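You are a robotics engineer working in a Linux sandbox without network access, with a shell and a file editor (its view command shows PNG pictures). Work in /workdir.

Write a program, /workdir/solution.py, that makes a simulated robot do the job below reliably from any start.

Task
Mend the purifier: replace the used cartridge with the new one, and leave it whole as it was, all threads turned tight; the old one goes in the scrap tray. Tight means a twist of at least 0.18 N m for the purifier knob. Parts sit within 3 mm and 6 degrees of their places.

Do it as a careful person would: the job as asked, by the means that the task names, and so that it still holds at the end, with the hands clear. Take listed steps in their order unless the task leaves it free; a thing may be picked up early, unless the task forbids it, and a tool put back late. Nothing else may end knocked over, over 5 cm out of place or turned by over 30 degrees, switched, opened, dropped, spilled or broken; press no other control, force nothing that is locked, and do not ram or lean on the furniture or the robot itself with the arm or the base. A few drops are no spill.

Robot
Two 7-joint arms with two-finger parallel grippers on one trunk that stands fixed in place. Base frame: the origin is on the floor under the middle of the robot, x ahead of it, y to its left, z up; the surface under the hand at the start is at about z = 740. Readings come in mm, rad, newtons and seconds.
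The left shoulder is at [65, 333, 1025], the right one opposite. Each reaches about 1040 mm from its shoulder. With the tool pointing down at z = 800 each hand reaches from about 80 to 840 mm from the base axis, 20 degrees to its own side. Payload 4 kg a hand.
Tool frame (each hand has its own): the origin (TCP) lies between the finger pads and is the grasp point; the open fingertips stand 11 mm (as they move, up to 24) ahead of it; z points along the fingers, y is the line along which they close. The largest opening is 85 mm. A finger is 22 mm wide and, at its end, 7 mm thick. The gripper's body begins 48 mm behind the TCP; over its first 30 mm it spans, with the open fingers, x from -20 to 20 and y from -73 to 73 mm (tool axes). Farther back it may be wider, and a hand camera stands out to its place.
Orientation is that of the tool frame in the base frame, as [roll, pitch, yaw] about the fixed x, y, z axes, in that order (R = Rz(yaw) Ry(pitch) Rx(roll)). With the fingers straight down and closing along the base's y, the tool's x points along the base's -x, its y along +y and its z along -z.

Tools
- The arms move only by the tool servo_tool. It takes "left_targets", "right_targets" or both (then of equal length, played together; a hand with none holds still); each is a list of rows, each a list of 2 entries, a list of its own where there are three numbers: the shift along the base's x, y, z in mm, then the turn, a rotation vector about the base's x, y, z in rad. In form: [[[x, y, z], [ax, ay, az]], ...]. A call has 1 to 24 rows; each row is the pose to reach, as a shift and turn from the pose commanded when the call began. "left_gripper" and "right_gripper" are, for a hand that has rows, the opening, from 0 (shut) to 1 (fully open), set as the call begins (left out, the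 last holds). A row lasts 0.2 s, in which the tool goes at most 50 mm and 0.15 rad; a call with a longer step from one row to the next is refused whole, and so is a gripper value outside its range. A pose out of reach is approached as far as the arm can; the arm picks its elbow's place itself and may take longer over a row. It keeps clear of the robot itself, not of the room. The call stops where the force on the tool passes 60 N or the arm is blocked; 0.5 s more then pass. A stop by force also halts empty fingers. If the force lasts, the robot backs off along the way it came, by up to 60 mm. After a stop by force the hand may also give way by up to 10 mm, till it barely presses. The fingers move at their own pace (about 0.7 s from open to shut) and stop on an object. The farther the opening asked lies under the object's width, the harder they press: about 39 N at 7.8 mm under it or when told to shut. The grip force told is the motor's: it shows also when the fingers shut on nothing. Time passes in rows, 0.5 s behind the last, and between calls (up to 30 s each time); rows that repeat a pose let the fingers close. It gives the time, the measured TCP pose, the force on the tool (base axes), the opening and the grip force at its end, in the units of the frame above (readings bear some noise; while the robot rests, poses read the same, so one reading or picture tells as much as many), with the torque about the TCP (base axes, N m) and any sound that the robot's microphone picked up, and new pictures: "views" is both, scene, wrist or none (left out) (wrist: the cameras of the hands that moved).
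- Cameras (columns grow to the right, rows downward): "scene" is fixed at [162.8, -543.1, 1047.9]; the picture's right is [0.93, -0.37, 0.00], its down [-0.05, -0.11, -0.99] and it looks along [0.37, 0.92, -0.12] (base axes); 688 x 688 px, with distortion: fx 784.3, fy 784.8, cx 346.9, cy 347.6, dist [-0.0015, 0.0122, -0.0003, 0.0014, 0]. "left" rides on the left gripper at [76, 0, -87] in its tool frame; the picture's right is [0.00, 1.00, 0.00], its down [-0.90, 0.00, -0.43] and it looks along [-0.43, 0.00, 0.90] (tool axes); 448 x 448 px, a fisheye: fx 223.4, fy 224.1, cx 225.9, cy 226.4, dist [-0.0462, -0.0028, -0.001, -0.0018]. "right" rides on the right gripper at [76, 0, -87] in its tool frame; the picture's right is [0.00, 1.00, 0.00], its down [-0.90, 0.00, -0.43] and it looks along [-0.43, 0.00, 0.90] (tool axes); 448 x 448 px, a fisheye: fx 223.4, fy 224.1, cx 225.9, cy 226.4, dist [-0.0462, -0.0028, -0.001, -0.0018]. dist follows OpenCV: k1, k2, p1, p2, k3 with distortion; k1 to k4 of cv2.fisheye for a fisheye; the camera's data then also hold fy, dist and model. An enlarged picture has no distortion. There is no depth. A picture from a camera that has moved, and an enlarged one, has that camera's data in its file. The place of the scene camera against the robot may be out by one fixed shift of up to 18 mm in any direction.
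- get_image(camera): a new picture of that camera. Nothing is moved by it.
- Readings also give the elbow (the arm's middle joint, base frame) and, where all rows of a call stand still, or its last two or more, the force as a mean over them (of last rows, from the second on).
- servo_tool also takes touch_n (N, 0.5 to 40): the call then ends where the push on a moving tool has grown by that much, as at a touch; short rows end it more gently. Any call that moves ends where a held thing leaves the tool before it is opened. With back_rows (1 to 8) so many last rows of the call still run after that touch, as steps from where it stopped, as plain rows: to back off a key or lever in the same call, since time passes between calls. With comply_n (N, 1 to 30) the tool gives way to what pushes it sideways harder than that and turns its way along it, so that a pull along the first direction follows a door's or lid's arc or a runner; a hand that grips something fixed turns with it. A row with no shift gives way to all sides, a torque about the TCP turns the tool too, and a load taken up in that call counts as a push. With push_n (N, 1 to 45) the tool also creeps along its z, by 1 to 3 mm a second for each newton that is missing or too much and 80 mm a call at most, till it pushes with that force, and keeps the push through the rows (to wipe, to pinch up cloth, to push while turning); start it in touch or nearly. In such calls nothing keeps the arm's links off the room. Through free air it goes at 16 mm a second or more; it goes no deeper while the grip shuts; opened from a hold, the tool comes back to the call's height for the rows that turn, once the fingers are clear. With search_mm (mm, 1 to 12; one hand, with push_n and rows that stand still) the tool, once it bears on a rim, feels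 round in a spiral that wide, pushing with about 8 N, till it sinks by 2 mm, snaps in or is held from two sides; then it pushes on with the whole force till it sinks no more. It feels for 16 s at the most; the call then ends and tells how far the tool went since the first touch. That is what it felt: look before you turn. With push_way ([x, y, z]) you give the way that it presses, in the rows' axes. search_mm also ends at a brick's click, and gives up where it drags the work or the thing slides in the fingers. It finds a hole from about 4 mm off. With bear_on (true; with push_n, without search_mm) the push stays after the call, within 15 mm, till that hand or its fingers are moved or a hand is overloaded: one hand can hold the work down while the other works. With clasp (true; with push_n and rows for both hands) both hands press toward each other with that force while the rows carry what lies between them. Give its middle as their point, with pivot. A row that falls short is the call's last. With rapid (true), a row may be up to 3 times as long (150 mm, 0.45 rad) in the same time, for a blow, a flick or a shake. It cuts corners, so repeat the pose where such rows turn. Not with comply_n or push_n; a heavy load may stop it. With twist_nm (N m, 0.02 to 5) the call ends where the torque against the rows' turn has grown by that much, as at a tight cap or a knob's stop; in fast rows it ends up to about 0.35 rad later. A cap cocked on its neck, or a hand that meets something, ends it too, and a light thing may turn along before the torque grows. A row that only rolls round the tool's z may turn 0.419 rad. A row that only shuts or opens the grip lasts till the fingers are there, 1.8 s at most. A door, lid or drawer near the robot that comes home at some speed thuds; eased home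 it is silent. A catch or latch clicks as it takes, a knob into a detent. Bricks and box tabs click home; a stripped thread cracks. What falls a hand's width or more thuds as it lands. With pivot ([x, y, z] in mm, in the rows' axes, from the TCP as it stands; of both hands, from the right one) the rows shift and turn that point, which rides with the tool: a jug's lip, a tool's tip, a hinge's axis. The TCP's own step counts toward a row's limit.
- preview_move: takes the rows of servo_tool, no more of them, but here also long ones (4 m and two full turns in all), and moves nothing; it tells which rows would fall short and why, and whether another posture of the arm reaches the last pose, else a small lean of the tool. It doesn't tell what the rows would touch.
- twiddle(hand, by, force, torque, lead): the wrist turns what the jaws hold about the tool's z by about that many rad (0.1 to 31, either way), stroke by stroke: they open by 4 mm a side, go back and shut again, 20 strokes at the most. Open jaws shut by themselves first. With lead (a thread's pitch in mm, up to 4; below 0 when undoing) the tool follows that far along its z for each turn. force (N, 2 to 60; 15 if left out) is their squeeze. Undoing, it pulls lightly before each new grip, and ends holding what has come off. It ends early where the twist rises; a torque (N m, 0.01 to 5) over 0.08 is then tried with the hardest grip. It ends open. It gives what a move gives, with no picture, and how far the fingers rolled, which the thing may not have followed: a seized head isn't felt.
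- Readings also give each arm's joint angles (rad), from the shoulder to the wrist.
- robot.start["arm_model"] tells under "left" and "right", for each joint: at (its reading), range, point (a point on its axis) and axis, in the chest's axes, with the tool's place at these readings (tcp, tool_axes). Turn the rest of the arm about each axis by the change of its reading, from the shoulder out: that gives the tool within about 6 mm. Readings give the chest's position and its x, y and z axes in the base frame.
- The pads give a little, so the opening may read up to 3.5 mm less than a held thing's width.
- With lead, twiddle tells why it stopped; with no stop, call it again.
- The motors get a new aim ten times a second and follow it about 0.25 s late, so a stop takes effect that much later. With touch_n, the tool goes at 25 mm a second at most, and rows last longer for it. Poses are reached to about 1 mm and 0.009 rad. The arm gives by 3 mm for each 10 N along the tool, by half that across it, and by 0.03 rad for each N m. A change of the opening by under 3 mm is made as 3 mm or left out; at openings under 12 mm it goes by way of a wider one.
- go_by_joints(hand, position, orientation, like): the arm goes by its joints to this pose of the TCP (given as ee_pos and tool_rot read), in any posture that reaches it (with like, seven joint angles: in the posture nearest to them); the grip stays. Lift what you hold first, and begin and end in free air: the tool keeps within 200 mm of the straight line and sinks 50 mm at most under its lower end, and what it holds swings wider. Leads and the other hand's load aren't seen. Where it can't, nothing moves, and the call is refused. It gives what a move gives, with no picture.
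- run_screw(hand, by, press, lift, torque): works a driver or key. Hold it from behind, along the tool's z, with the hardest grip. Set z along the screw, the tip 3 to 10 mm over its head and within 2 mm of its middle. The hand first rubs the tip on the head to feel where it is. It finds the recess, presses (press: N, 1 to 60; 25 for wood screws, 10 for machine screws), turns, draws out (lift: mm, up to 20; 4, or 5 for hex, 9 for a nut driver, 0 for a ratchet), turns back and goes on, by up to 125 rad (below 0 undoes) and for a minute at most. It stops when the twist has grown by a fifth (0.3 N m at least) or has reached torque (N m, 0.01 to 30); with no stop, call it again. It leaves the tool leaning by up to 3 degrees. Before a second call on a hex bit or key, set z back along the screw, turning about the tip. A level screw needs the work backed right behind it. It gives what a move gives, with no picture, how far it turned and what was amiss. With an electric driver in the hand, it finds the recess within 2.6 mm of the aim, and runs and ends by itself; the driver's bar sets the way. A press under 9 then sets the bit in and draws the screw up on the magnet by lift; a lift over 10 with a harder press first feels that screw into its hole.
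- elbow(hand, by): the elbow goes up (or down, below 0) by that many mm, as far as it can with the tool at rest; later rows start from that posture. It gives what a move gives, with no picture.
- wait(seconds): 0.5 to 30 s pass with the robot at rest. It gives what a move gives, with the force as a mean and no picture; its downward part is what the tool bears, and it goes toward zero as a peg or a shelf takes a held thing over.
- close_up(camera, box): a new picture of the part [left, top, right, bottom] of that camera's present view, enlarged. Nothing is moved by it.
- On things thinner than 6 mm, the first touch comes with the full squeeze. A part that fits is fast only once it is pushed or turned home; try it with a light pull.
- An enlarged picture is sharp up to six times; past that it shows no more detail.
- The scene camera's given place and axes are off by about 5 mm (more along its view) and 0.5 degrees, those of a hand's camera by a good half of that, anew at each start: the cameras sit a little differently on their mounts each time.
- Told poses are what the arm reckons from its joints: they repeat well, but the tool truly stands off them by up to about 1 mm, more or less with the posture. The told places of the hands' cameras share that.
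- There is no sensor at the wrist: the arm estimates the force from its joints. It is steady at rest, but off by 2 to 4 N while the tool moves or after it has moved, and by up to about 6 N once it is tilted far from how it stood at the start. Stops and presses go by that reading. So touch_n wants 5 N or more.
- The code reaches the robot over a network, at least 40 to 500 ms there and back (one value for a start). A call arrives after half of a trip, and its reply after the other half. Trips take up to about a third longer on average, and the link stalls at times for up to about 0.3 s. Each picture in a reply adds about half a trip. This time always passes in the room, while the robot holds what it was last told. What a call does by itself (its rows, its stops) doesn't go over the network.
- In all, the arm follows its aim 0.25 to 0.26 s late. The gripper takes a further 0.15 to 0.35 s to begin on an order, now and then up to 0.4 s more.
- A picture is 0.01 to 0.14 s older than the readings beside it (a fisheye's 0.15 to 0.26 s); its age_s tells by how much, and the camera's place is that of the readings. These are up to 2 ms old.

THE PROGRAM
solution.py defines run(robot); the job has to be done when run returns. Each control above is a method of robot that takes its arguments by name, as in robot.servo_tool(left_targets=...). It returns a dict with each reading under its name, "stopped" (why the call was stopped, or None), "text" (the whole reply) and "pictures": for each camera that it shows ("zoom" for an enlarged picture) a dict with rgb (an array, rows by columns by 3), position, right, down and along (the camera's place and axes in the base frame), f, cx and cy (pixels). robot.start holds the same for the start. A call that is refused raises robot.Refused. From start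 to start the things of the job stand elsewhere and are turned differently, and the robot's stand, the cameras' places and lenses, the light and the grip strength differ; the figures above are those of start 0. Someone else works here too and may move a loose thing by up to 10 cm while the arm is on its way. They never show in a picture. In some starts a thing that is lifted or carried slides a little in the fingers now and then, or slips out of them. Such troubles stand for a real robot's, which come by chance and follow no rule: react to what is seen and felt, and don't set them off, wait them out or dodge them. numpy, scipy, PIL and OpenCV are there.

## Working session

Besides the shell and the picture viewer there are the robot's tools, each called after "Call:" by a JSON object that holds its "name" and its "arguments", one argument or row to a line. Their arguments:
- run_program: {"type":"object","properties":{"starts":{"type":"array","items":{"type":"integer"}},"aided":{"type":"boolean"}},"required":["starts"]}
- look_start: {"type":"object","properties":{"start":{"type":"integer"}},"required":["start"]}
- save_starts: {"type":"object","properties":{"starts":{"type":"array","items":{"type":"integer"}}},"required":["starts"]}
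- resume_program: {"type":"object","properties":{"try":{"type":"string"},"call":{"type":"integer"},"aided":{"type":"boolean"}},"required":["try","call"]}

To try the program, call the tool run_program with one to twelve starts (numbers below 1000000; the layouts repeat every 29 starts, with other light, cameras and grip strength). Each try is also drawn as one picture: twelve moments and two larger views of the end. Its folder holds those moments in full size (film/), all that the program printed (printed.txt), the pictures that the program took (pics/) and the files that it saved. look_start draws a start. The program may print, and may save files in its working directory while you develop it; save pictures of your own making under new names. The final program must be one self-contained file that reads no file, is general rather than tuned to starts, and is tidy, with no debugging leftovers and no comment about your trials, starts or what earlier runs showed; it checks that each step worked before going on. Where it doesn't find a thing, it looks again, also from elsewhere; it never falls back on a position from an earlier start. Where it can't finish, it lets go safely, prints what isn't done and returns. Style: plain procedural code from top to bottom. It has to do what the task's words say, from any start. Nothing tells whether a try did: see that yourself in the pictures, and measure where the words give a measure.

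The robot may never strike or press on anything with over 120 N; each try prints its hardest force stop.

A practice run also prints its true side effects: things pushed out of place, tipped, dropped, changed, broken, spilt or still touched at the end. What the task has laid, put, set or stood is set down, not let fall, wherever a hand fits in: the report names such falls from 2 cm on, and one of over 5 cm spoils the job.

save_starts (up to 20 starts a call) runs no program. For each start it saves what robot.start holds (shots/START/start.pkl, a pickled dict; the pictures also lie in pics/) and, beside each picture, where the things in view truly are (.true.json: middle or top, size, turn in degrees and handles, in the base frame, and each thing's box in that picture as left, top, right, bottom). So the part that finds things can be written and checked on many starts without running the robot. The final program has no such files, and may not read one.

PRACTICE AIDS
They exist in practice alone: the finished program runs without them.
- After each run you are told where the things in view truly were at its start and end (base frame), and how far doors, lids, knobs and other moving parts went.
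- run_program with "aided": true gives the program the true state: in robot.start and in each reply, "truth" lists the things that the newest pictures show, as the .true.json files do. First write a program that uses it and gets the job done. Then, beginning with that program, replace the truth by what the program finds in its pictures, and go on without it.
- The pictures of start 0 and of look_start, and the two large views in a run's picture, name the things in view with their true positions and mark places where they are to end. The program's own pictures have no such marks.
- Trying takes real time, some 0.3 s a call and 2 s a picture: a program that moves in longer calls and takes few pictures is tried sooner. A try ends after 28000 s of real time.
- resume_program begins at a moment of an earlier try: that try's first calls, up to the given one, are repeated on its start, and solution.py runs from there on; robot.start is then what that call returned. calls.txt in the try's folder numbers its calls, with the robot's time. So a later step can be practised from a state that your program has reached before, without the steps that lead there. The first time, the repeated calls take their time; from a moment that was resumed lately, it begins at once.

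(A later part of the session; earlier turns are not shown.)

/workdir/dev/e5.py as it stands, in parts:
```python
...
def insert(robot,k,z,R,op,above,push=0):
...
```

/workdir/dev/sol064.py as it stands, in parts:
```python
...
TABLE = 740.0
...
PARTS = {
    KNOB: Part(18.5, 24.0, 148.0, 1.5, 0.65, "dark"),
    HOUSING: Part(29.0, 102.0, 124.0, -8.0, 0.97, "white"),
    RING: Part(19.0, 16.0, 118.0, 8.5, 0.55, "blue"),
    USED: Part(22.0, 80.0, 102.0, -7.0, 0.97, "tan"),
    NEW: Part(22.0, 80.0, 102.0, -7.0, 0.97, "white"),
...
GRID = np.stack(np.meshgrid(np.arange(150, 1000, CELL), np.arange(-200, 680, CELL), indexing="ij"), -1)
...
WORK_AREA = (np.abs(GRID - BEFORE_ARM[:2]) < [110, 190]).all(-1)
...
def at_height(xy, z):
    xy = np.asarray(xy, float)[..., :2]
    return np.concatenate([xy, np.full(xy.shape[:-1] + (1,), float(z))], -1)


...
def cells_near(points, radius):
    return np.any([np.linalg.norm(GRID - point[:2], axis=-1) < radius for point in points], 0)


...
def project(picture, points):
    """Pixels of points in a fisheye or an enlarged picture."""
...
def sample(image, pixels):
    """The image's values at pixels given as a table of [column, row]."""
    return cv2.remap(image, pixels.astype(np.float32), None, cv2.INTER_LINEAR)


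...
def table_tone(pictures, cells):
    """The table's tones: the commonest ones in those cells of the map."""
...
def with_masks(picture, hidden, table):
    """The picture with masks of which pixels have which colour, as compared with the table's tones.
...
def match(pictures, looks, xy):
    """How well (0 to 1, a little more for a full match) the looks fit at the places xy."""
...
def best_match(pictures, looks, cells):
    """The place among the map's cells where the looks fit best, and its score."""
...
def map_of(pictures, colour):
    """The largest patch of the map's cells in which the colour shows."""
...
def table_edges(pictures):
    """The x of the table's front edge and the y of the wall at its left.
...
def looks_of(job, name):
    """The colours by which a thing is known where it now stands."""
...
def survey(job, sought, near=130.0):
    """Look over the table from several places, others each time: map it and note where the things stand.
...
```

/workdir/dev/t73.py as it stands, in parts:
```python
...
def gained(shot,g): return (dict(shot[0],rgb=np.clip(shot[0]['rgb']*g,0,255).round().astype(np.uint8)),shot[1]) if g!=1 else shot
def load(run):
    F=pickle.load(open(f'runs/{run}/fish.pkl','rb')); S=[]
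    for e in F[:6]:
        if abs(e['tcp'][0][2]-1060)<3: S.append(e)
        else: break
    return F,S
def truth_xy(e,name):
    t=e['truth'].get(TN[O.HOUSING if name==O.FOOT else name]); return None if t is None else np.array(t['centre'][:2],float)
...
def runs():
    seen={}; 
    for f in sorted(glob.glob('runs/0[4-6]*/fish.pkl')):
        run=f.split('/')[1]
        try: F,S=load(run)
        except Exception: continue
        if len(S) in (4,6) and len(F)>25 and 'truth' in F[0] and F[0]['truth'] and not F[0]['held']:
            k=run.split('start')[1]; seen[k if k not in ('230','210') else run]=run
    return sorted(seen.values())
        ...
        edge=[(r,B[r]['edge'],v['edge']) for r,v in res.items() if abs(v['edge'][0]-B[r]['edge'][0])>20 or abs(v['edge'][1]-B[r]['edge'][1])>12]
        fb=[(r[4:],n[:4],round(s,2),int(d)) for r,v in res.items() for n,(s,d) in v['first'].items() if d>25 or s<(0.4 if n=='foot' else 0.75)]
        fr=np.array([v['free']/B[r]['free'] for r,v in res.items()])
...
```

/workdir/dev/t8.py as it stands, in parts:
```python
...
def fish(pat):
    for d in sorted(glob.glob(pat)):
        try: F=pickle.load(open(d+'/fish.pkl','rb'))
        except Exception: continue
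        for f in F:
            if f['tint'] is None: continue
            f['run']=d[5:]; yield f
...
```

View /workdir/dev/a.png

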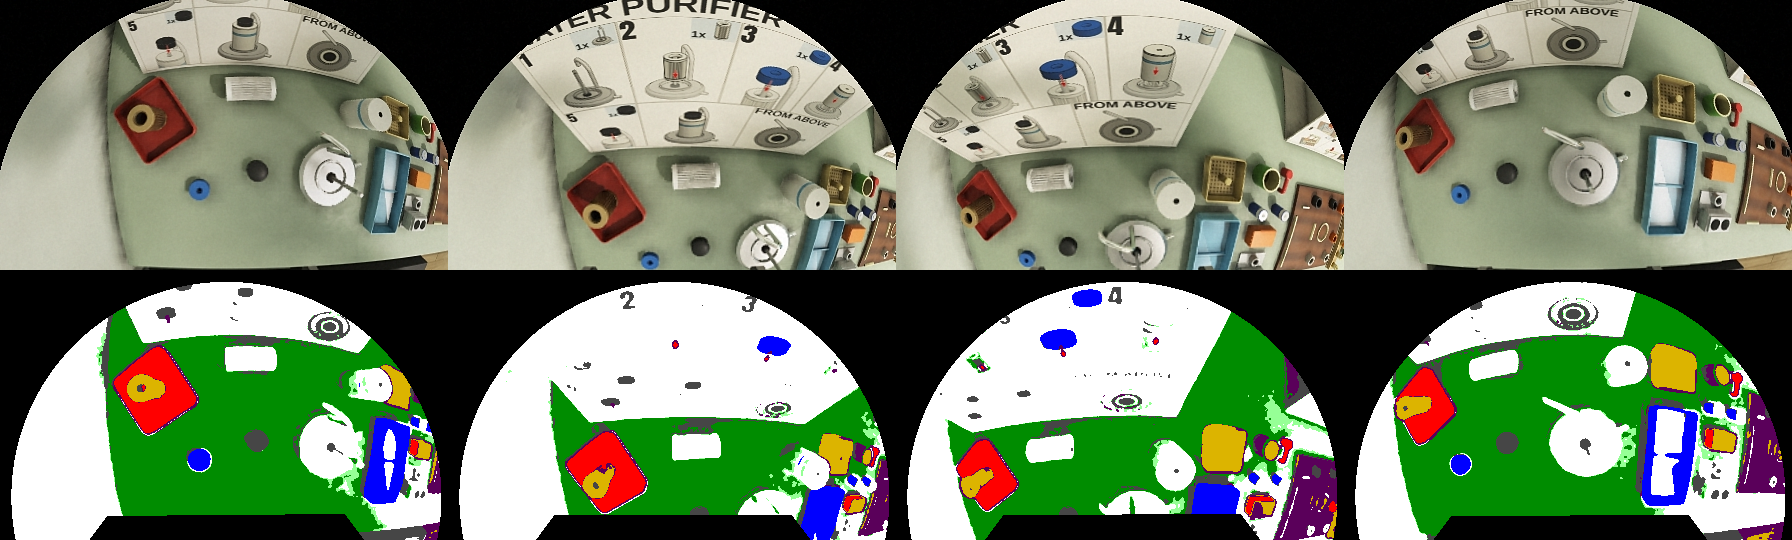

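```bash
cd /workdir; sed -i "s/and not F\[0\]\['held'\]:/and not F[0]['held'] and run!='043_start30':/" dev/t73.py; cat > dev/mkv.py <<'E'
import sys
def variant(name,*pairs,base='dev/sol064.py'):
    s=open(base).read()
    for a,b in pairs:
        assert s.count(a)==1,(a,s.count(a)); s=s.replace(a,b)
    open(f'dev/{name}.py','w').write(s)
E
cat > /tmp/v.py <<'E'
import sys; sys.path.insert(0,'/workdir/dev')
from mkv import variant
tone=("""    tone = np.median(seen, 0)
    for _ in range(3):""","""    clear = np.concatenate([sample(picture["rgb"], project(picture, points))[0] for picture in pictures]).max(1) < 248
    if clear.mean() > 0.15:
        seen = seen[clear]
    tone = np.median(seen, 0)
    for _ in range(3):""")
masks=("""    masks["ground"] = masks["table"] | masks["red"]
""","""    clipped = cv2.GaussianBlur(picture["rgb"], (0, 0), 1.0).max(2) > 250
    bright = clipped & (off_hue < 0.1) & (paleness > -2) & (paleness < 0.8) & ~glare
    masks["table"] |= bright
    masks["white"] &= ~bright
    masks["clear"] = ~(clipped & masks["white"])
    masks["ground"] = masks["table"] | masks["red"]
""")
mp=("""    seen = sum(sample(p["masks"]["seen"], at) for p, at in zip(pictures, pixels))""","""    seen = sum(sample(p["masks"]["clear"], at) for p, at in zip(pictures, pixels))""")
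variant('va',tone,masks,mp)
E
python3 /tmp/v.py; time python3 dev/t73.py va 0,235,260
```

```text
== va level 0: 41 runs; free ratio pct [0.79 1.   1.   1.07] edge off 4 first bad 2
  edge [('start210', (351, 609), (348, 631)), ('start230', (396, 601), (396, 583)), ('start210', (351, 609), (351, 634)), ('start230', (396, 604), (396, 583))]
  first [('start30', 'foot', np.float64(0.2), 121), ('start30', 'new ', np.float64(0.49), 16)]
  bare: 1/120 bad, p5 0.55; foot: 6/47 bad, p5 0.26; foot housing: 2/133 bad, p5 0.95; foot knob: 20/135 bad, p5 0.10; foot new cartridge: 2/88 bad, p5 0.68; foot seal ring: 4/113 bad, p5 1.04; foot used cartridge: 0/41 bad, p5 1.04; housing: 1/81 bad, p5 1.04; knob: 0/87 bad, p5 1.05; new cartridge: 0/46 bad, p5 1.04; scrap tray: 0/129 bad, p5 1.05; seal ring: 0/85 bad, p5 1.05; used cartridge: 0/54 bad, p5 1.05
  bad [('foot knob', '044_start112', 69, np.float64(0.08), 38), ('foot knob', '044_start112', 132, np.float64(0.09), 45), ('foot knob', '058_start230', 427, np.float64(0.26), 44), ('foot knob', '058_start230', 445, np.float64(0.28), 46), ('foot knob', '058_start230', 493, np.float64(0.03), 38), ('foot knob', '058_start230', 592, np.float64(0.04), 29), ('foot knob', '059_start1010', 13, np.float64(1.04), 17), ('foot knob', '059_start1010', 97, np.float64(0.02), 17), ('foot knob', '059_start1010', 137, np.float64(0.02), 28), ('foot knob', '059_start1010', 177, np.float64(0.02), 34), ('foot knob', '064_start230', 26, np.float64(0.7), 40), ('foot knob', '064_start230', 28, np.float64(0.1), 30), ('foot knob', '064_start230', 39, np.float64(0.24), 38), ('foot knob', '064_start230', 59, np.float64(0.47), 35), ('foot knob', '064_start230', 61, np.float64(0.24), 31), ('foot knob', '064_start230', 72, np.float64(0.18), 29), ('foot knob', '064_start230',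 83, np.float64(0.44), 38), ('foot knob', '064_start230', 85, np.float64(0.14), 32), ('foot knob', '064_start230', 96, np.float64(0.48), 36), ('foot knob', '064_start230', 98, np.float64(0.19), 29), ('bare', '040_start85', 193, np.float64(-0.5), 0), ('foot housing', '064_start1045', 152, np.float64(1.02), 28), ('foot housing', '064_start1045', 205, np.float64(1.02), 25), ('housing', '058_start230', 79, np.float64(0.82), 50), ('foot seal ring', '058_start230', 218, np.float64(0.0), 36)]
== va level 235: 41 runs; free ratio pct [0.53 0.7  0.94 1.11] edge off 19 first bad 2
  edge [('start40', (396, 610), (396, 631)), ('start47', (393, 550), (432, 547)), ('start49', (312, 490), (474, 487)), ('start75', (348, 496), (321, 493)), ('start85', (402, 604), (402, 679)), ('start30', (258, 487), (279, 484)), ('start102', (316, 490), (394, 487)), ('start107', (315, 490), (477, 487))]
  first [('start30', 'foot', np.float64(0.6), 247), ('start30', 'new ', np.float64(0.31), 17)]
  bare: 5/120 bad, p5 0.45; foot: 6/47 bad, p5 0.28; foot housing: 9/133 bad, p5 0.89; foot knob: 20/135 bad, p5 0.12; foot new cartridge: 3/88 bad, p5 0.64; foot seal ring: 4/113 bad, p5 1.04; foot used cartridge: 0/41 bad, p5 1.04; housing: 1/81 bad, p5 1.02; knob: 0/87 bad, p5 1.04; new cartridge: 0/46 bad, p5 1.03; scrap tray: 0/129 bad, p5 1.05; seal ring: 0/85 bad, p5 1.05; used cartridge: 0/54 bad, p5 1.05
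== va level 260: 41 runs; free ratio pct [0.19 0.43 0.68 1.07] edge off 38 first bad 15
  edge [('start40', (396, 610), (417, 592)), ('start43', (396, 610), (465, 598)), ('start47', (393, 550), (480, 544)), ('start48', (315, 496), (391, 493)), ('start49', (312, 490), (588, 487)), ('start75', (348, 496), (474, 487)), ('start81', (309, 538), (336, 535)), ('start85', (402, 604), (402, 589))]
  first [('start49', 'foot', np.float64(0.45), 455), ('start49', 'new ', np.float64(0.32), 0), ('start49', 'scra', np.float64(0.0), 366), ('start30', 'foot', np.float64(0.05), 38), ('start30', 'new ', np.float64(0.1), 159), ('start102', 'foot', np.float64(0.04), 210), ('start107', 'new ', np.float64(0.12), 191), ('start107', 'scra', np.float64(0.64), 37), ('start111', 'foot', np.float64(0.15), 561), ('start1009', 'foot', np.float64(0.12), 173), ('start1010', 'foot', np.float64(0.18), 558), ('start1010', 'new ', np.float64(0.73), 5)]
  bare: 41/120 bad, p5 -0.50; foot: 8/47 bad, p5 0.25; foot housing: 10/133 bad, p5 0.84; foot knob: 21/135 bad, p5 0.12; foot new cartridge: 3/88 bad, p5 0.57; foot seal ring: 4/113 bad, p5 0.95; foot used cartridge: 0/41 bad, p5 1.03; housing: 8/81 bad, p5 0.50; knob: 4/87 bad, p5 0.55; new cartridge: 1/46 bad, p5 0.62; scrap tray: 0/129 bad, p5 1.05; seal ring: 1/85 bad, p5 0.88; used cartridge: 1/54 bad, p5 1.05
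real	2m18.929s
user	4m26.420s
sys	0m3.790s
```

```bash
cd /workdir; sed -i "s/and run!='043_start30':/and not run.endswith('_start30'):/; s/round(s,2)/round(float(s),2)/g" dev/t73.py; cat > /tmp/v.py <<'E'
import sys; sys.path.insert(0,'/workdir/dev')
from mkv import variant
cap=("np.clip(-paleness, 0, 0.5)","np.clip(-paleness, 0, 0.5 + 5 * max(table[2] - 5.4, 0))")
masks=("""    masks["ground"] = masks["table"] | masks["red"]
""","""    masks["ground"] = masks["table"] | masks["red"]
    masks["top"] = masks["table"] | masks["white"]
""")
front=("""    table, ground, x, y = map_of(pictures, "table"),""","""    table, ground, x, y = map_of(pictures, "top"),""")
variant('vb',cap,masks,front)
E
python3 /tmp/v.py; time python3 dev/t73.py vb 0,235,260 | cut -c1-900
```

```text
== vb level 0: 40 runs; free ratio pct [1.   1.   1.   1.01] edge off 0 first bad 1
  edge []
  first [('start230', 'foot', 0.39, 7)]
  bare: 1/120 bad, p5 0.55; foot: 6/46 bad, p5 0.26; foot housing: 2/133 bad, p5 0.95; foot knob: 20/135 bad, p5 0.12; foot new cartridge: 2/78 bad, p5 0.66; foot seal ring: 4/113 bad, p5 1.04; foot used cartridge: 0/41 bad, p5 1.04; housing: 0/81 bad, p5 1.04; knob: 0/87 bad, p5 1.05; new cartridge: 0/42 bad, p5 1.04; scrap tray: 0/129 bad, p5 1.05; seal ring: 0/85 bad, p5 1.05; used cartridge: 0/54 bad, p5 1.05
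  bad [('foot knob', '044_start112', 69, 0.08, 38), ('foot knob', '044_start112', 132, 0.09, 45), ('foot knob', '058_start230', 427, 0.16, 46), ('foot knob', '058_start230', 445, 0.18, 42), ('foot knob', '058_start230', 493, 0.05, 39), ('foot knob', '058_start230', 592, 0.03, 29), ('foot knob', '059_start1010', 13, 1.04, 17), ('foot knob', '059_start1010', 97, 0.02, 17), ('foot knob', '059_start1010', 137, 0.02, 28), ('foot knob', '059_start1010', 177, 0.02, 34), ('foot knob', '064_start230', 26, 0.76, 39), ('foot knob', '064_start230', 28, 0.13, 33), ('foot knob', '064_start230', 39, 0.37, 39), ('foot knob', '064_start230', 59, 0.46, 36), ('foot knob', '064_start230', 61, 0.22, 32), ('foot knob', '064_start230', 72, 0.24, 36), ('foot knob', '064_start230', 83, 0.45, 36), ('foot knob', '064_start230', 85, 0.15, 32), ('foot knob', '064_start230', 96, 0.48, 38), ('foot knob', '064_start230
== vb level 235: 40 runs; free ratio pct [0.21 0.71 0.93 1.  ] edge off 5 first bad 4
  edge [('start51', (345, 493), (318, 490)), ('start75', (348, 496), (312, 493)), ('start1049', (348, 490), (312, 490)), ('start219', (351, 493), (319, 493)), ('start1045', (201, 484), (201, 139))]
  first [('start107', 'foot', 0.38, 6), ('start1045', 'new ', 0.25, 206), ('start1045', 'scra', 0.0, 429), ('start230', 'foot', 0.39, 7)]
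  bare: 9/120 bad, p5 -0.13; foot: 7/46 bad, p5 0.29; foot housing: 10/133 bad, p5 0.88; foot knob: 20/135 bad, p5 0.12; foot new cartridge: 2/78 bad, p5 0.65; foot seal ring: 4/113 bad, p5 1.04; foot used cartridge: 0/41 bad, p5 1.04; housing: 1/81 bad, p5 1.02; knob: 0/87 bad, p5 1.04; new cartridge: 0/42 bad, p5 1.03; scrap tray: 0/129 bad, p5 1.05; seal ring: 0/85 bad, p5 1.05; used cartridge: 0/54 bad, p5 1.05
== vb level 260: 40 runs; free ratio pct [0.38 0.65 0.94 1.07] edge off 13 first bad 10
  edge [('start43', (396, 610), (312, 600)), ('start47', (393, 550), (330, 556)), ('start51', (345, 493), (312, 496)), ('start75', (348, 496), (309, 499)), ('start103', (351, 490), (312, 499)), ('start104', (351, 517), (318, 511)), ('start105', (396, 547), (312, 537)), ('start109', (354, 493), (309, 502))]
  first [('start40', 'foot', 0.47, 182), ('start47', 'foot', 0.65, 221), ('start75', 'foot', 0.36, 5), ('start104', 'foot', 0.46, 188), ('start108', 'foot', 0.79, 243), ('start109', 'foot', 0.52, 448), ('start112', 'foot', 0.62, 148), ('start219', 'foot', 0.7, 244), ('start1043', 'foot', 0.5, 319), ('start230', 'foot', 0.39, 7)]
  bare: 28/120 bad, p5 -0.50; foot: 8/46 bad, p5 0.24; foot housing: 11/133 bad, p5 0.84; foot knob: 25/135 bad, p5 0.13; foot new cartridge: 3/78 bad, p5 0.66; foot seal ring: 4/113 bad, p5 0.97; foot used cartridge: 0/41 bad, p5 1.03; housing: 2/81 bad, p5 0.88; knob: 1/87 bad, p5 0.77; new cartridge: 0/42 bad, p5 0.91; scrap tray: 0/129 bad, p5 1.05; seal ring: 1/85 bad, p5 1.03; used cartridge: 0/54 bad, p5 1.05
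real	2m5.108s
user	3m59.840s
sys	0m4.261s
```

```bash
cd /workdir; cat > dev/t74.py <<'E'
import sys; sys.path.insert(0,'dev')
from t73 import *
def parts(M,P,looks,xy):
    return np.array([M.match(P,[(c,o,1.0)],xy[None])[0] for c,o,s in looks]).tolist()
def frac(v): # invert score = p*(0.8+0.25p)
    v=np.array(v); return (-0.8+np.sqrt(0.64+v))/0.5
def two(a):
    run,mod,level=a; M=importlib.import_module(mod); F,S=load(run)
    pts=O.at_height(O.GRID[O.WORK_AREA],O.TABLE)[None]
    G=np.median(np.concatenate([O.sample(e['shot'][0]['rgb'],O.project(e['shot'][0],pts))[0] for e in S[:4]])[:,1])
    g=1 if level==0 or G>225 else level/G
    shots=[gained(e['shot'],g) for e in S]; t=M.table_tone([p for p,_ in shots],M.WORK_AREA); P=[M.with_masks(*s,t) for s in shots]
    job=SimpleNamespace(places={n:M.BEFORE_ARM+M.PARTS[n].height*M.UP for n in (M.FOOT,M.NEW,M.TRAY)},built=[M.USED,M.RING,M.HOUSING,M.KNOB])
    fr,w=pickle.load(open('/tmp/base73.pkl','rb'))[run]['edge']; table=(M.GRID[...,0]>=fr)&(M.GRID[...,1]<=w)
    tr=[x for x in (truth_xy(e,M.FOOT) for e in S) if x is not None][0]; L=M.looks_of(job,M.FOOT)
    a,sa=M.best_match(P,L,M.cells_near([tr],20)); b,sb=M.best_match(P,L,table&M.cells_near([M.BEFORE_ARM],350)&~M.cells_near([tr],50))
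    return run,level,sa,frac(parts(M,P,L,a)),sb,frac(parts(M,P,L,b)),b,fr
if __name__=='__main__':
    cv2.setNumThreads(1); R=runs()
    with Pool(2) as P: res=P.map(two,[(r,sys.argv[1],int(l)) for l in sys.argv[2].split(',') for r in R],1)
    for r in res:
        if r[2]<0.5 or r[4]>0.7*r[2]: print(r[0][4:],r[1],'%.2f'%r[2],r[3],'| %.2f'%r[4],r[5],r[6].round(),int(r[7]))
    for l in sys.argv[2].split(','):
        a=np.array([r[3] for r in res if r[1]==int(l)]); print(l,'min',a.min(0),'p10',np.percentile(a,10,0),'med',np.median(a,0),'fails',sum(r[2]<0.4 or r[4]>r[2] for r in res if r[1]==int(l)))
E
time python3 dev/t74.py sol064 0,235,260
```

```text
start111 0 1.02 [0.71 0.95 0.95 0.75 1.   0.93 0.78] | 0.79 [0.71 0.69 0.59 0.51 0.99 0.7  0.58] [318.  12.] 315
start230 0 0.63 [0.57 0.43 0.53 0.84 0.88 0.68 0.77] | 0.52 [0.5  0.62 0.41 0.49 0.69 0.71 0.66] [432. 269.] 396
start230 0 0.38 [0.42 0.34 0.47 0.92 0.97 0.67 0.78] | 0.28 [0.68 0.72 0.31 0.39 0.69 0.51 0.6 ] [409. 235.] 396
start43 235 0.91 [0.55 0.63 0.64 0.89 0.78 0.78 0.71] | 0.65 [0.58 0.69 0.4  0.64 0.77 0.82 0.43] [429. 252.] 396
start103 235 1.01 [0.5  0.93 0.9  0.85 1.   1.   0.67] | 0.76 [0.9  0.76 0.58 0.55 0.75 0.62 0.79] [821. 418.] 351
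start105 235 1.02 [0.74 0.94 0.79 0.87 0.94 0.93 0.84] | 0.78 [0.97 0.74 0.53 0.54 1.   0.8  0.53] [432. 236.] 396
start107 235 0.38 [0.23 0.46 0.75 0.82 1.   0.85 0.8 ] | 0.22 [1.   1.   1.   0.1  1.   0.7  0.43] [317.  13.] 315
start230 235 0.63 [0.57 0.43 0.53 0.84 0.88 0.68 0.77] | 0.52 [0.5  0.62 0.41 0.49 0.69 0.71 0.66] [432. 269.] 396
start1043 235 0.98 [0.57 0.74 0.82 0.87 0.84 0.78 0.72] | 0.72 [0.52 0.66 0.47 0.54 0.77 0.77 0.61] [288. 372.] 249
start230 235 0.38 [0.42 0.34 0.47 0.92 0.97 0.67 0.78] | 0.28 [0.68 0.72 0.31 0.39 0.69 0.51 0.6 ] [409. 235.] 396
start40 260 0.43 [0.36 0.44 0.5  0.9  0.96 0.76 0.87] | 0.47 [0.45 0.58 0.37 0.57 0.83 0.62 0.62] [432. 230.] 396
start43 260 0.71 [0.43 0.58 0.64 0.88 0.78 0.87 0.73] | 0.58 [0.99 0.98 0.65 0.37 0.62 0.66 0.62] [432. 249.] 396
start47 260 0.59 [0.51 0.42 0.53 0.89 0.86 0.76 0.78] | 0.65 [0.96 0.93 0.68 0.41 0.68 0.71 0.62] [429. 235.] 393
start48 260 0.40 [0.28 0.38 0.59 0.9  0.86 0.98 0.75] | 0.30 [0.88 0.82 0.76 0.24 1.   0.65 0.49] [318.  22.] 315
start55 260 0.48 [0.34 0.57 0.57 0.76 0.79 0.68 0.65] | 0.28 [0.95 0.93 0.8  0.24 0.63 0.51 0.6 ] [328.  30.] 315
start75 260 0.36 [0.32 0.44 0.71 0.96 0.91 0.64 0.66] | 0.25 [0.53 0.47 0.53 0.51 0.5  0.31 0.93] [406.  64.] 348
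start103 260 0.42 [0.31 0.46 0.57 0.9  0.97 0.71 0.71] | 0.56 [0.89 0.78 0.57 0.65 0.54 0.45 0.94] [827. 415.] 351
start104 260 0.21 [0.12 0.37 0.6  0.94 0.94 0.97 0.88] | 0.46 [0.61 0.57 0.5  0.33 0.57 0.66 0.71] [396. 263.] 351
start108 260 0.36 [0.46 0.31 0.46 0.94 0.97 0.71 0.83] | 0.79 [1.   0.78 0.69 0.48 0.68 0.65 0.67] [395. 229.] 345
start109 260 0.27 [0.16 0.45 0.56 0.96 1.   0.63 0.74] | 0.52 [1.   0.84 0.67 0.57 0.58 0.41 0.7 ] [860. 317.] 354
start110 260 0.46 [0.45 0.61 0.42 0.9  0.6  0.6  0.93] | 0.30 [0.69 0.62 0.32 0.39 0.92 0.67 0.44] [316. -18.] 315
start112 260 0.60 [0.38 0.62 0.69 0.88 0.75 0.68 0.77] | 0.62 [0.68 0.62 0.53 0.44 1.   0.73 0.55] [318.   9.] 315
start230 260 0.63 [0.57 0.43 0.53 0.84 0.88 0.68 0.77] | 0.52 [0.5  0.62 0.41 0.49 0.69 0.71 0.66] [432. 269.] 396
start1003 260 0.43 [0.18 0.68 0.82 0.92 1.   0.9  0.64] | 0.18 [0.53 0.46 0.46 0.36 0.5  0.34 0.91] [410.  64.] 351
start219 260 0.39 [0.35 0.46 0.48 0.88 0.92 0.68 0.63] | 0.70 [0.75 0.65 0.59 0.48 0.65 0.59 0.64] [400. 254.] 351
start1038 260 0.61 [0.42 0.53 0.69 0.85 0.67 0.68 0.8 ] | 0.49 [0.87 0.83 0.54 0.53 0.72 0.6  0.33] [241.  34.] 201
start1043 260 0.41 [0.39 0.44 0.63 0.91 0.87 0.65 0.79] | 0.50 [0.76 0.57 0.67 0.43 0.77 0.61 0.46] [292. 320.] 249
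start230 260 0.38 [0.42 0.34 0.47 0.92 0.97 0.67 0.78] | 0.28 [0.68 0.72 0.31 0.39 0.69 0.51 0.6 ] [409. 235.] 396
0 min [0.31 0.34 0.47 0.73 0.6  0.66 0.6 ] p10 [0.48 0.63 0.64 0.8  0.84 0.68 0.66] med [0.61 0.88 0.84 0.87 0.97 0.88 0.75] fails 1
235 min [0.23 0.34 0.47 0.56 0.59 0.49 0.6 ] p10 [0.41 0.6  0.63 0.72 0.84 0.69 0.65] med [0.6  0.89 0.83 0.86 0.95 0.86 0.75] fails 2
260 min [0.12 0.31 0.42 0.59 0.6  0.6  0.6 ] p10 [0.3  0.42 0.5  0.7  0.78 0.65 0.65] med [0.45 0.6  0.63 0.88 0.91 0.73 0.76] fails 11
real	0m24.616s
user	0m44.869s
sys	0m2.049s
```

```bash
cd /workdir; cat > /tmp/v.py <<'E'
import sys; sys.path.insert(0,'/workdir/dev')
from mkv import variant
foot=('FOOT: [("not table", 25, 0.6), ("not table", 42, 0.6), ("white", 52, 0.5), ("table", 72, 0.6)]','FOOT: [("not table", 25, 0.3), ("not table", 42, 0.45), ("white", 52, 0.5), ("table", 72, 0.65)]')
inl=('def survey(job','def inland(job, name):\n    return GRID[..., 0] > job.front + PARTS[name].radius\n\n\ndef survey(job')
variant('vc',foot,inl)
E
python3 /tmp/v.py; sed -i 's/table=(M.GRID\[...,0\]>=fr)&(M.GRID\[...,1\]<=w)$/table=(M.GRID[...,0]>=fr+(65 if hasattr(M,"inland") else 0))\&(M.GRID[...,1]<=w)/' dev/t74.py; python3 dev/t74.py vc 0,235,260;  python3 dev/t73.py vc 0,260 | cut -c1-900
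```

```text
start109 260 0.64 [0.17 0.44 0.61 0.94 1.   0.98 0.85] | 0.48 [1.   0.83 0.67 0.56 0.59 0.41 0.71] [860. 317.] 354
0 min [0.22 0.34 0.5  0.7  0.59 0.5  0.66] p10 [0.27 0.63 0.66 0.79 0.83 0.78 0.72] med [0.56 0.9  0.88 0.87 0.96 0.94 0.79] fails 0
235 min [0.22 0.34 0.5  0.56 0.59 0.49 0.64] p10 [0.27 0.6  0.66 0.72 0.82 0.71 0.72] med [0.57 0.9  0.87 0.86 0.94 0.93 0.78] fails 0
260 min [0.1  0.32 0.48 0.66 0.59 0.58 0.63] p10 [0.27 0.42 0.51 0.71 0.78 0.69 0.68] med [0.36 0.57 0.65 0.87 0.92 0.86 0.78] fails 0
== vc level 0: 40 runs; free ratio pct [1. 1. 1. 1.] edge off 0 first bad 0
  edge []
  first []
  bare: 1/120 bad, p5 0.55; foot: 6/46 bad, p5 0.55; foot housing: 2/133 bad, p5 0.95; foot knob: 20/135 bad, p5 0.11; foot new cartridge: 2/78 bad, p5 0.66; foot seal ring: 4/113 bad, p5 1.04; foot used cartridge: 0/41 bad, p5 1.04; housing: 0/81 bad, p5 1.04; knob: 0/87 bad, p5 1.05; new cartridge: 0/42 bad, p5 1.04; scrap tray: 0/129 bad, p5 1.05; seal ring: 0/85 bad, p5 1.05; used cartridge: 0/54 bad, p5 1.05
  bad [('foot knob', '044_start112', 69, 0.1, 39), ('foot knob', '044_start112', 132, 0.09, 47), ('foot knob', '058_start230', 427, 0.16, 48), ('foot knob', '058_start230', 445, 0.17, 43), ('foot knob', '058_start230', 493, 0.06, 48), ('foot knob', '058_start230', 592, 0.03, 29), ('foot knob', '059_start1010', 13, 1.04, 17), ('foot knob', '059_start1010', 97, 0.02, 17), ('foot knob', '059_start1010', 137, 0.02, 28), ('foot knob', '059_start1010', 177, 0.02, 34), ('foot knob', '064_start230', 26, 0.79, 40), ('foot knob', '064_start230', 28, 0.12, 29), ('foot knob', '064_start230', 39, 0.34, 39), ('foot knob', '064_start230', 59, 0.45, 33), ('foot knob', '064_start230', 61, 0.25, 33), ('foot knob', '064_start230', 72, 0.21, 35), ('foot knob', '064_start230',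 83, 0.42, 39), ('foot knob', '064_start230', 85, 0.13, 33), ('foot knob', '064_start230', 96, 0.42, 37), ('foot knob', '064_start230'
== vc level 260: 40 runs; free ratio pct [0.38 0.6  0.9  1.07] edge off 19 first bad 12
  edge [('start43', (396, 610), (453, 610)), ('start47', (393, 550), (453, 559)), ('start49', (312, 490), (504, 484)), ('start75', (348, 496), (403, 502)), ('start102', (316, 490), (447, 496)), ('start105', (396, 547), (471, 550)), ('start107', (315, 490), (478, 496)), ('start111', (315, 490), (362, 496))]
  first [('start49', 'foot', 0.07, 409), ('start49', 'scra', 0.0, 368), ('start102', 'foot', 0.1, 419), ('start102', 'scra', 0.29, 47), ('start107', 'foot', 0.07, 295), ('start107', 'scra', 0.12, 73), ('start111', 'foot', 0.33, 556), ('start112', 'scra', 0.82, 28), ('start1009', 'foot', 0.15, 176), ('start1010', 'foot', 0.43, 528), ('start1049', 'foot', 0.07, 205), ('start1049', 'scra', 0.09, 75)]
  bare: 29/120 bad, p5 -0.50; foot: 7/46 bad, p5 0.48; foot housing: 10/133 bad, p5 0.77; foot knob: 20/135 bad, p5 0.12; foot new cartridge: 3/78 bad, p5 0.70; foot seal ring: 4/113 bad, p5 0.96; foot used cartridge: 0/41 bad, p5 1.01; housing: 2/81 bad, p5 0.88; knob: 1/87 bad, p5 0.72; new cartridge: 0/42 bad, p5 0.91; scrap tray: 0/129 bad, p5 1.05; seal ring: 1/85 bad, p5 1.02; used cartridge: 0/54 bad, p5 1.05
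```

```bash
cd /workdir; cat > dev/t75.py <<'E'
import sys; sys.path.insert(0,'dev')
from t73 import *
from sol064 import *
def front_step(pictures):
    cells=at_height(GRID[:,(GRID[0,:,1]>0)&(GRID[0,:,1]<450)],TABLE)
    pixels=[project(p,cells) for p in pictures]
    votes=sum(sample(np.maximum(p['masks']['ground'],p['masks']['white']),at) for p,at in zip(pictures,pixels)).sum(1)
    seen=sum(sample(p['masks']['seen'],at) for p,at in zip(pictures,pixels)).sum(1)
    share=votes/np.maximum(seen,30)
    st=ndimage.gaussian_filter1d(share,2.0,order=1)*(GRID[:,0,0]<480); i=np.argmax(st)
    st2=st.copy(); st2[max(i-6,0):i+7]=0
    return GRID[i,0,0],st[i]*5,st2.max()*5,GRID[np.argmax(st2),0,0]
def three(run):
    F,S=load(run); out=[]
    pts=at_height(GRID[WORK_AREA],TABLE)[None]
    G=np.median(np.concatenate([sample(e['shot'][0]['rgb'],project(e['shot'][0],pts))[0] for e in S[:4]])[:,1])
    for level in (0,120,235,260,280):
        g=1 if level==0 else level/G
        shots=[gained(e['shot'],g) for e in S]; t=table_tone([p for p,_ in shots],WORK_AREA); P=[with_masks(*s,t) for s in shots]
        try: e=table_edges(P)
        except Setback: e=(0,0)
        out.append('%3d %3d: %3d %.2f/%.2f'%(e+front_step(P)[:3]))
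    return run[:15].ljust(15)+' | '.join(out)
if __name__=='__main__':
    cv2.setNumThreads(1); R=[]; seen=set()
    for f in sorted(glob.glob('runs/06*/fish.pkl')):
        run=f.split('/')[1]; F,S=load(run)
        if len(S)==6 and run[4:] not in seen: R.append(run); seen.add(run[4:])
    B=pickle.load(open('/tmp/base73.pkl','rb')); R+=[r for r in B if B[r]['edge'][0]>340 and r<'06']
    with Pool(2) as P: print('\n'.join(P.map(three,R,1)))
E
python3 dev/t75.py
```

```text
061_start1030  300 484: 297 0.70/0.26 | 300 484: 297 0.70/0.26 | 393 487: 297 0.66/0.29 | 303 493: 297 0.54/0.35 | 453 496: 297 0.53/0.38
061_start1032  351 490: 348 0.66/0.20 | 351 490: 348 0.66/0.19 | 351 490: 348 0.64/0.20 | 417 493: 348 0.62/0.20 | 411 502: 348 0.55/0.20
061_start1038  201 541: 198 0.80/0.11 | 201 544: 195 0.80/0.08 | 278 541: 198 0.79/0.11 | 280 553: 198 0.81/0.10 | 198 679: 198 0.80/0.11
061_start1039  201 487: 198 0.84/0.08 | 201 487: 198 0.83/0.09 | 204 484: 198 0.85/0.07 | 234 487: 198 0.83/0.08 | 201 679: 198 0.84/0.08
061_start1043  249 604: 249 0.89/0.19 | 249 604: 249 0.88/0.20 | 249 601: 249 0.89/0.21 | 246 610: 246 0.79/0.25 | 246 679: 249 0.81/0.27
061_start1044  297 544: 297 0.78/0.32 | 297 544: 297 0.76/0.35 | 312 544: 297 0.72/0.33 | 414 556: 297 0.68/0.41 | 432 556: 297 0.71/0.36
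061_start1045  201 484: 195 0.78/0.12 | 201 484: 195 0.78/0.12 | 280 484: 198 0.73/0.14 | 394 493: 195 0.78/0.12 | 364 493: 195 0.77/0.12
061_start1046  204 490: 198 0.78/0.10 | 204 490: 198 0.76/0.11 | 284 490: 198 0.78/0.10 | 339 498: 198 0.78/0.10 | 348 498: 198 0.76/0.11
061_start1047  303 484: 300 0.69/0.29 | 303 484: 300 0.67/0.29 | 300 493: 297 0.54/0.34 | 207 679: 297 0.59/0.36 | 207 679: 300 0.61/0.31
061_start1048  348 544: 348 0.71/0.25 | 348 544: 348 0.70/0.25 | 348 544: 348 0.70/0.25 | 438 541: 348 0.64/0.25 | 213 447: 348 0.60/0.26
061_start1052  396 487: 396 0.63/0.23 | 396 487: 396 0.63/0.22 | 462 487: 396 0.58/0.23 | 409 493: 396 0.45/0.27 | 228 679: 396 0.44/0.29
061_start1054  348 493: 348 0.69/0.21 | 348 493: 348 0.68/0.22 | 390 490: 348 0.68/0.21 | 465 502: 348 0.60/0.21 | 474 502: 348 0.58/0.23
064_start211   405 484: 402 0.63/0.23 | 405 484: 402 0.63/0.23 | 449 484: 402 0.62/0.23 | 483 490: 402 0.63/0.24 | 264 679: 402 0.51/0.25
064_start230   396 604: 396 0.72/0.16 | 396 604: 396 0.70/0.16 | 396 604: 396 0.72/0.16 | 399 604: 396 0.72/0.16 | 396 679: 396 0.74/0.07
040_start40    396 610: 396 0.76/0.19 | 396 610: 396 0.75/0.19 | 396 607: 396 0.76/0.19 | 396 610: 396 0.77/0.19 | 396 679: 396 0.77/0.19
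040_start43    396 610: 396 0.75/0.19 | 396 610: 396 0.73/0.19 | 405 610: 396 0.75/0.19 | 453 610: 396 0.67/0.40 | 441 610: 396 0.69/0.39
040_start47    393 550: 393 0.74/0.19 | 393 550: 393 0.74/0.19 | 452 547: 393 0.75/0.19 | 453 559: 393 0.66/0.27 | 312 679: 393 0.65/0.37
040_start51    345 493: 342 0.67/0.19 | 345 493: 342 0.67/0.19 | 348 490: 342 0.64/0.19 | 345 496: 345 0.61/0.45 | 345 499: 345 0.67/0.44
040_start75    348 496: 345 0.67/0.21 | 345 496: 345 0.67/0.21 | 348 496: 345 0.61/0.43 | 403 502: 345 0.57/0.36 | 310 679: 345 0.61/0.35
040_start85    402 604: 399 0.80/0.19 | 402 607: 399 0.79/0.19 | 402 601: 399 0.80/0.19 | 402 601: 399 0.79/0.19 | 399 679: 399 0.79/0.12
044_start101   399 586: 396 0.77/0.19 | 399 586: 396 0.77/0.19 | 399 586: 396 0.76/0.19 | 399 598: 396 0.77/0.19 | 399 679: 396 0.80/0.19
044_start103   351 490: 348 0.71/0.18 | 351 490: 348 0.70/0.18 | 354 490: 348 0.70/0.18 | 348 499: 348 0.56/0.41 | 312 679: 348 0.54/0.41
044_start104   351 517: 348 0.71/0.19 | 351 520: 348 0.69/0.19 | 351 511: 348 0.72/0.19 | 351 511: 348 0.61/0.21 | 312 679: 345 0.56/0.37
044_start105   396 547: 393 0.71/0.19 | 396 547: 393 0.71/0.19 | 399 547: 393 0.72/0.19 | 471 550: 393 0.65/0.28 | 468 556: 393 0.65/0.38
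044_start108   345 604: 345 0.81/0.19 | 345 607: 345 0.78/0.19 | 345 604: 345 0.82/0.19 | 349 610: 345 0.72/0.19 | 345 679: 345 0.76/0.19
044_start109   354 493: 351 0.67/0.19 | 354 493: 351 0.67/0.19 | 354 493: 351 0.67/0.19 | 351 505: 351 0.61/0.40 | 309 679: 351 0.58/0.43
046_start210   351 609: 348 0.80/0.19 | 351 610: 348 0.78/0.19 | 351 607: 348 0.80/0.19 | 348 598: 348 0.77/0.19 | 348 679: 348 0.76/0.19
058_start230   396 601: 396 0.72/0.19 | 396 601: 396 0.71/0.19 | 396 601: 396 0.71/0.19 | 396 601: 396 0.71/0.19 | 396 679: 396 0.80/0.20
059_start1003  351 493: 348 0.68/0.23 | 351 493: 348 0.68/0.23 | 351 493: 348 0.69/0.23 | 351 505: 348 0.62/0.42 | 312 679: 348 0.63/0.39
059_start1025  351 490: 351 0.72/0.22 | 351 490: 351 0.71/0.22 | 354 490: 351 0.70/0.40 | 468 493: 351 0.70/0.36 | 435 457: 351 0.73/0.36
059_start1049  348 490: 348 0.70/0.19 | 348 490: 348 0.70/0.19 | 396 490: 348 0.61/0.35 | 469 493: 348 0.64/0.35 | 462 484: 348 0.62/0.35
059_start210   351 609: 348 0.77/0.19 | 351 607: 348 0.76/0.19 | 351 607: 348 0.78/0.19 | 351 598: 348 0.74/0.19 | 348 679: 348 0.76/0.19
059_start219   351 493: 348 0.73/0.18 | 351 493: 348 0.73/0.18 | 434 493: 348 0.67/0.37 | 360 502: 348 0.56/0.38 | 312 679: 348 0.58/0.38
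```

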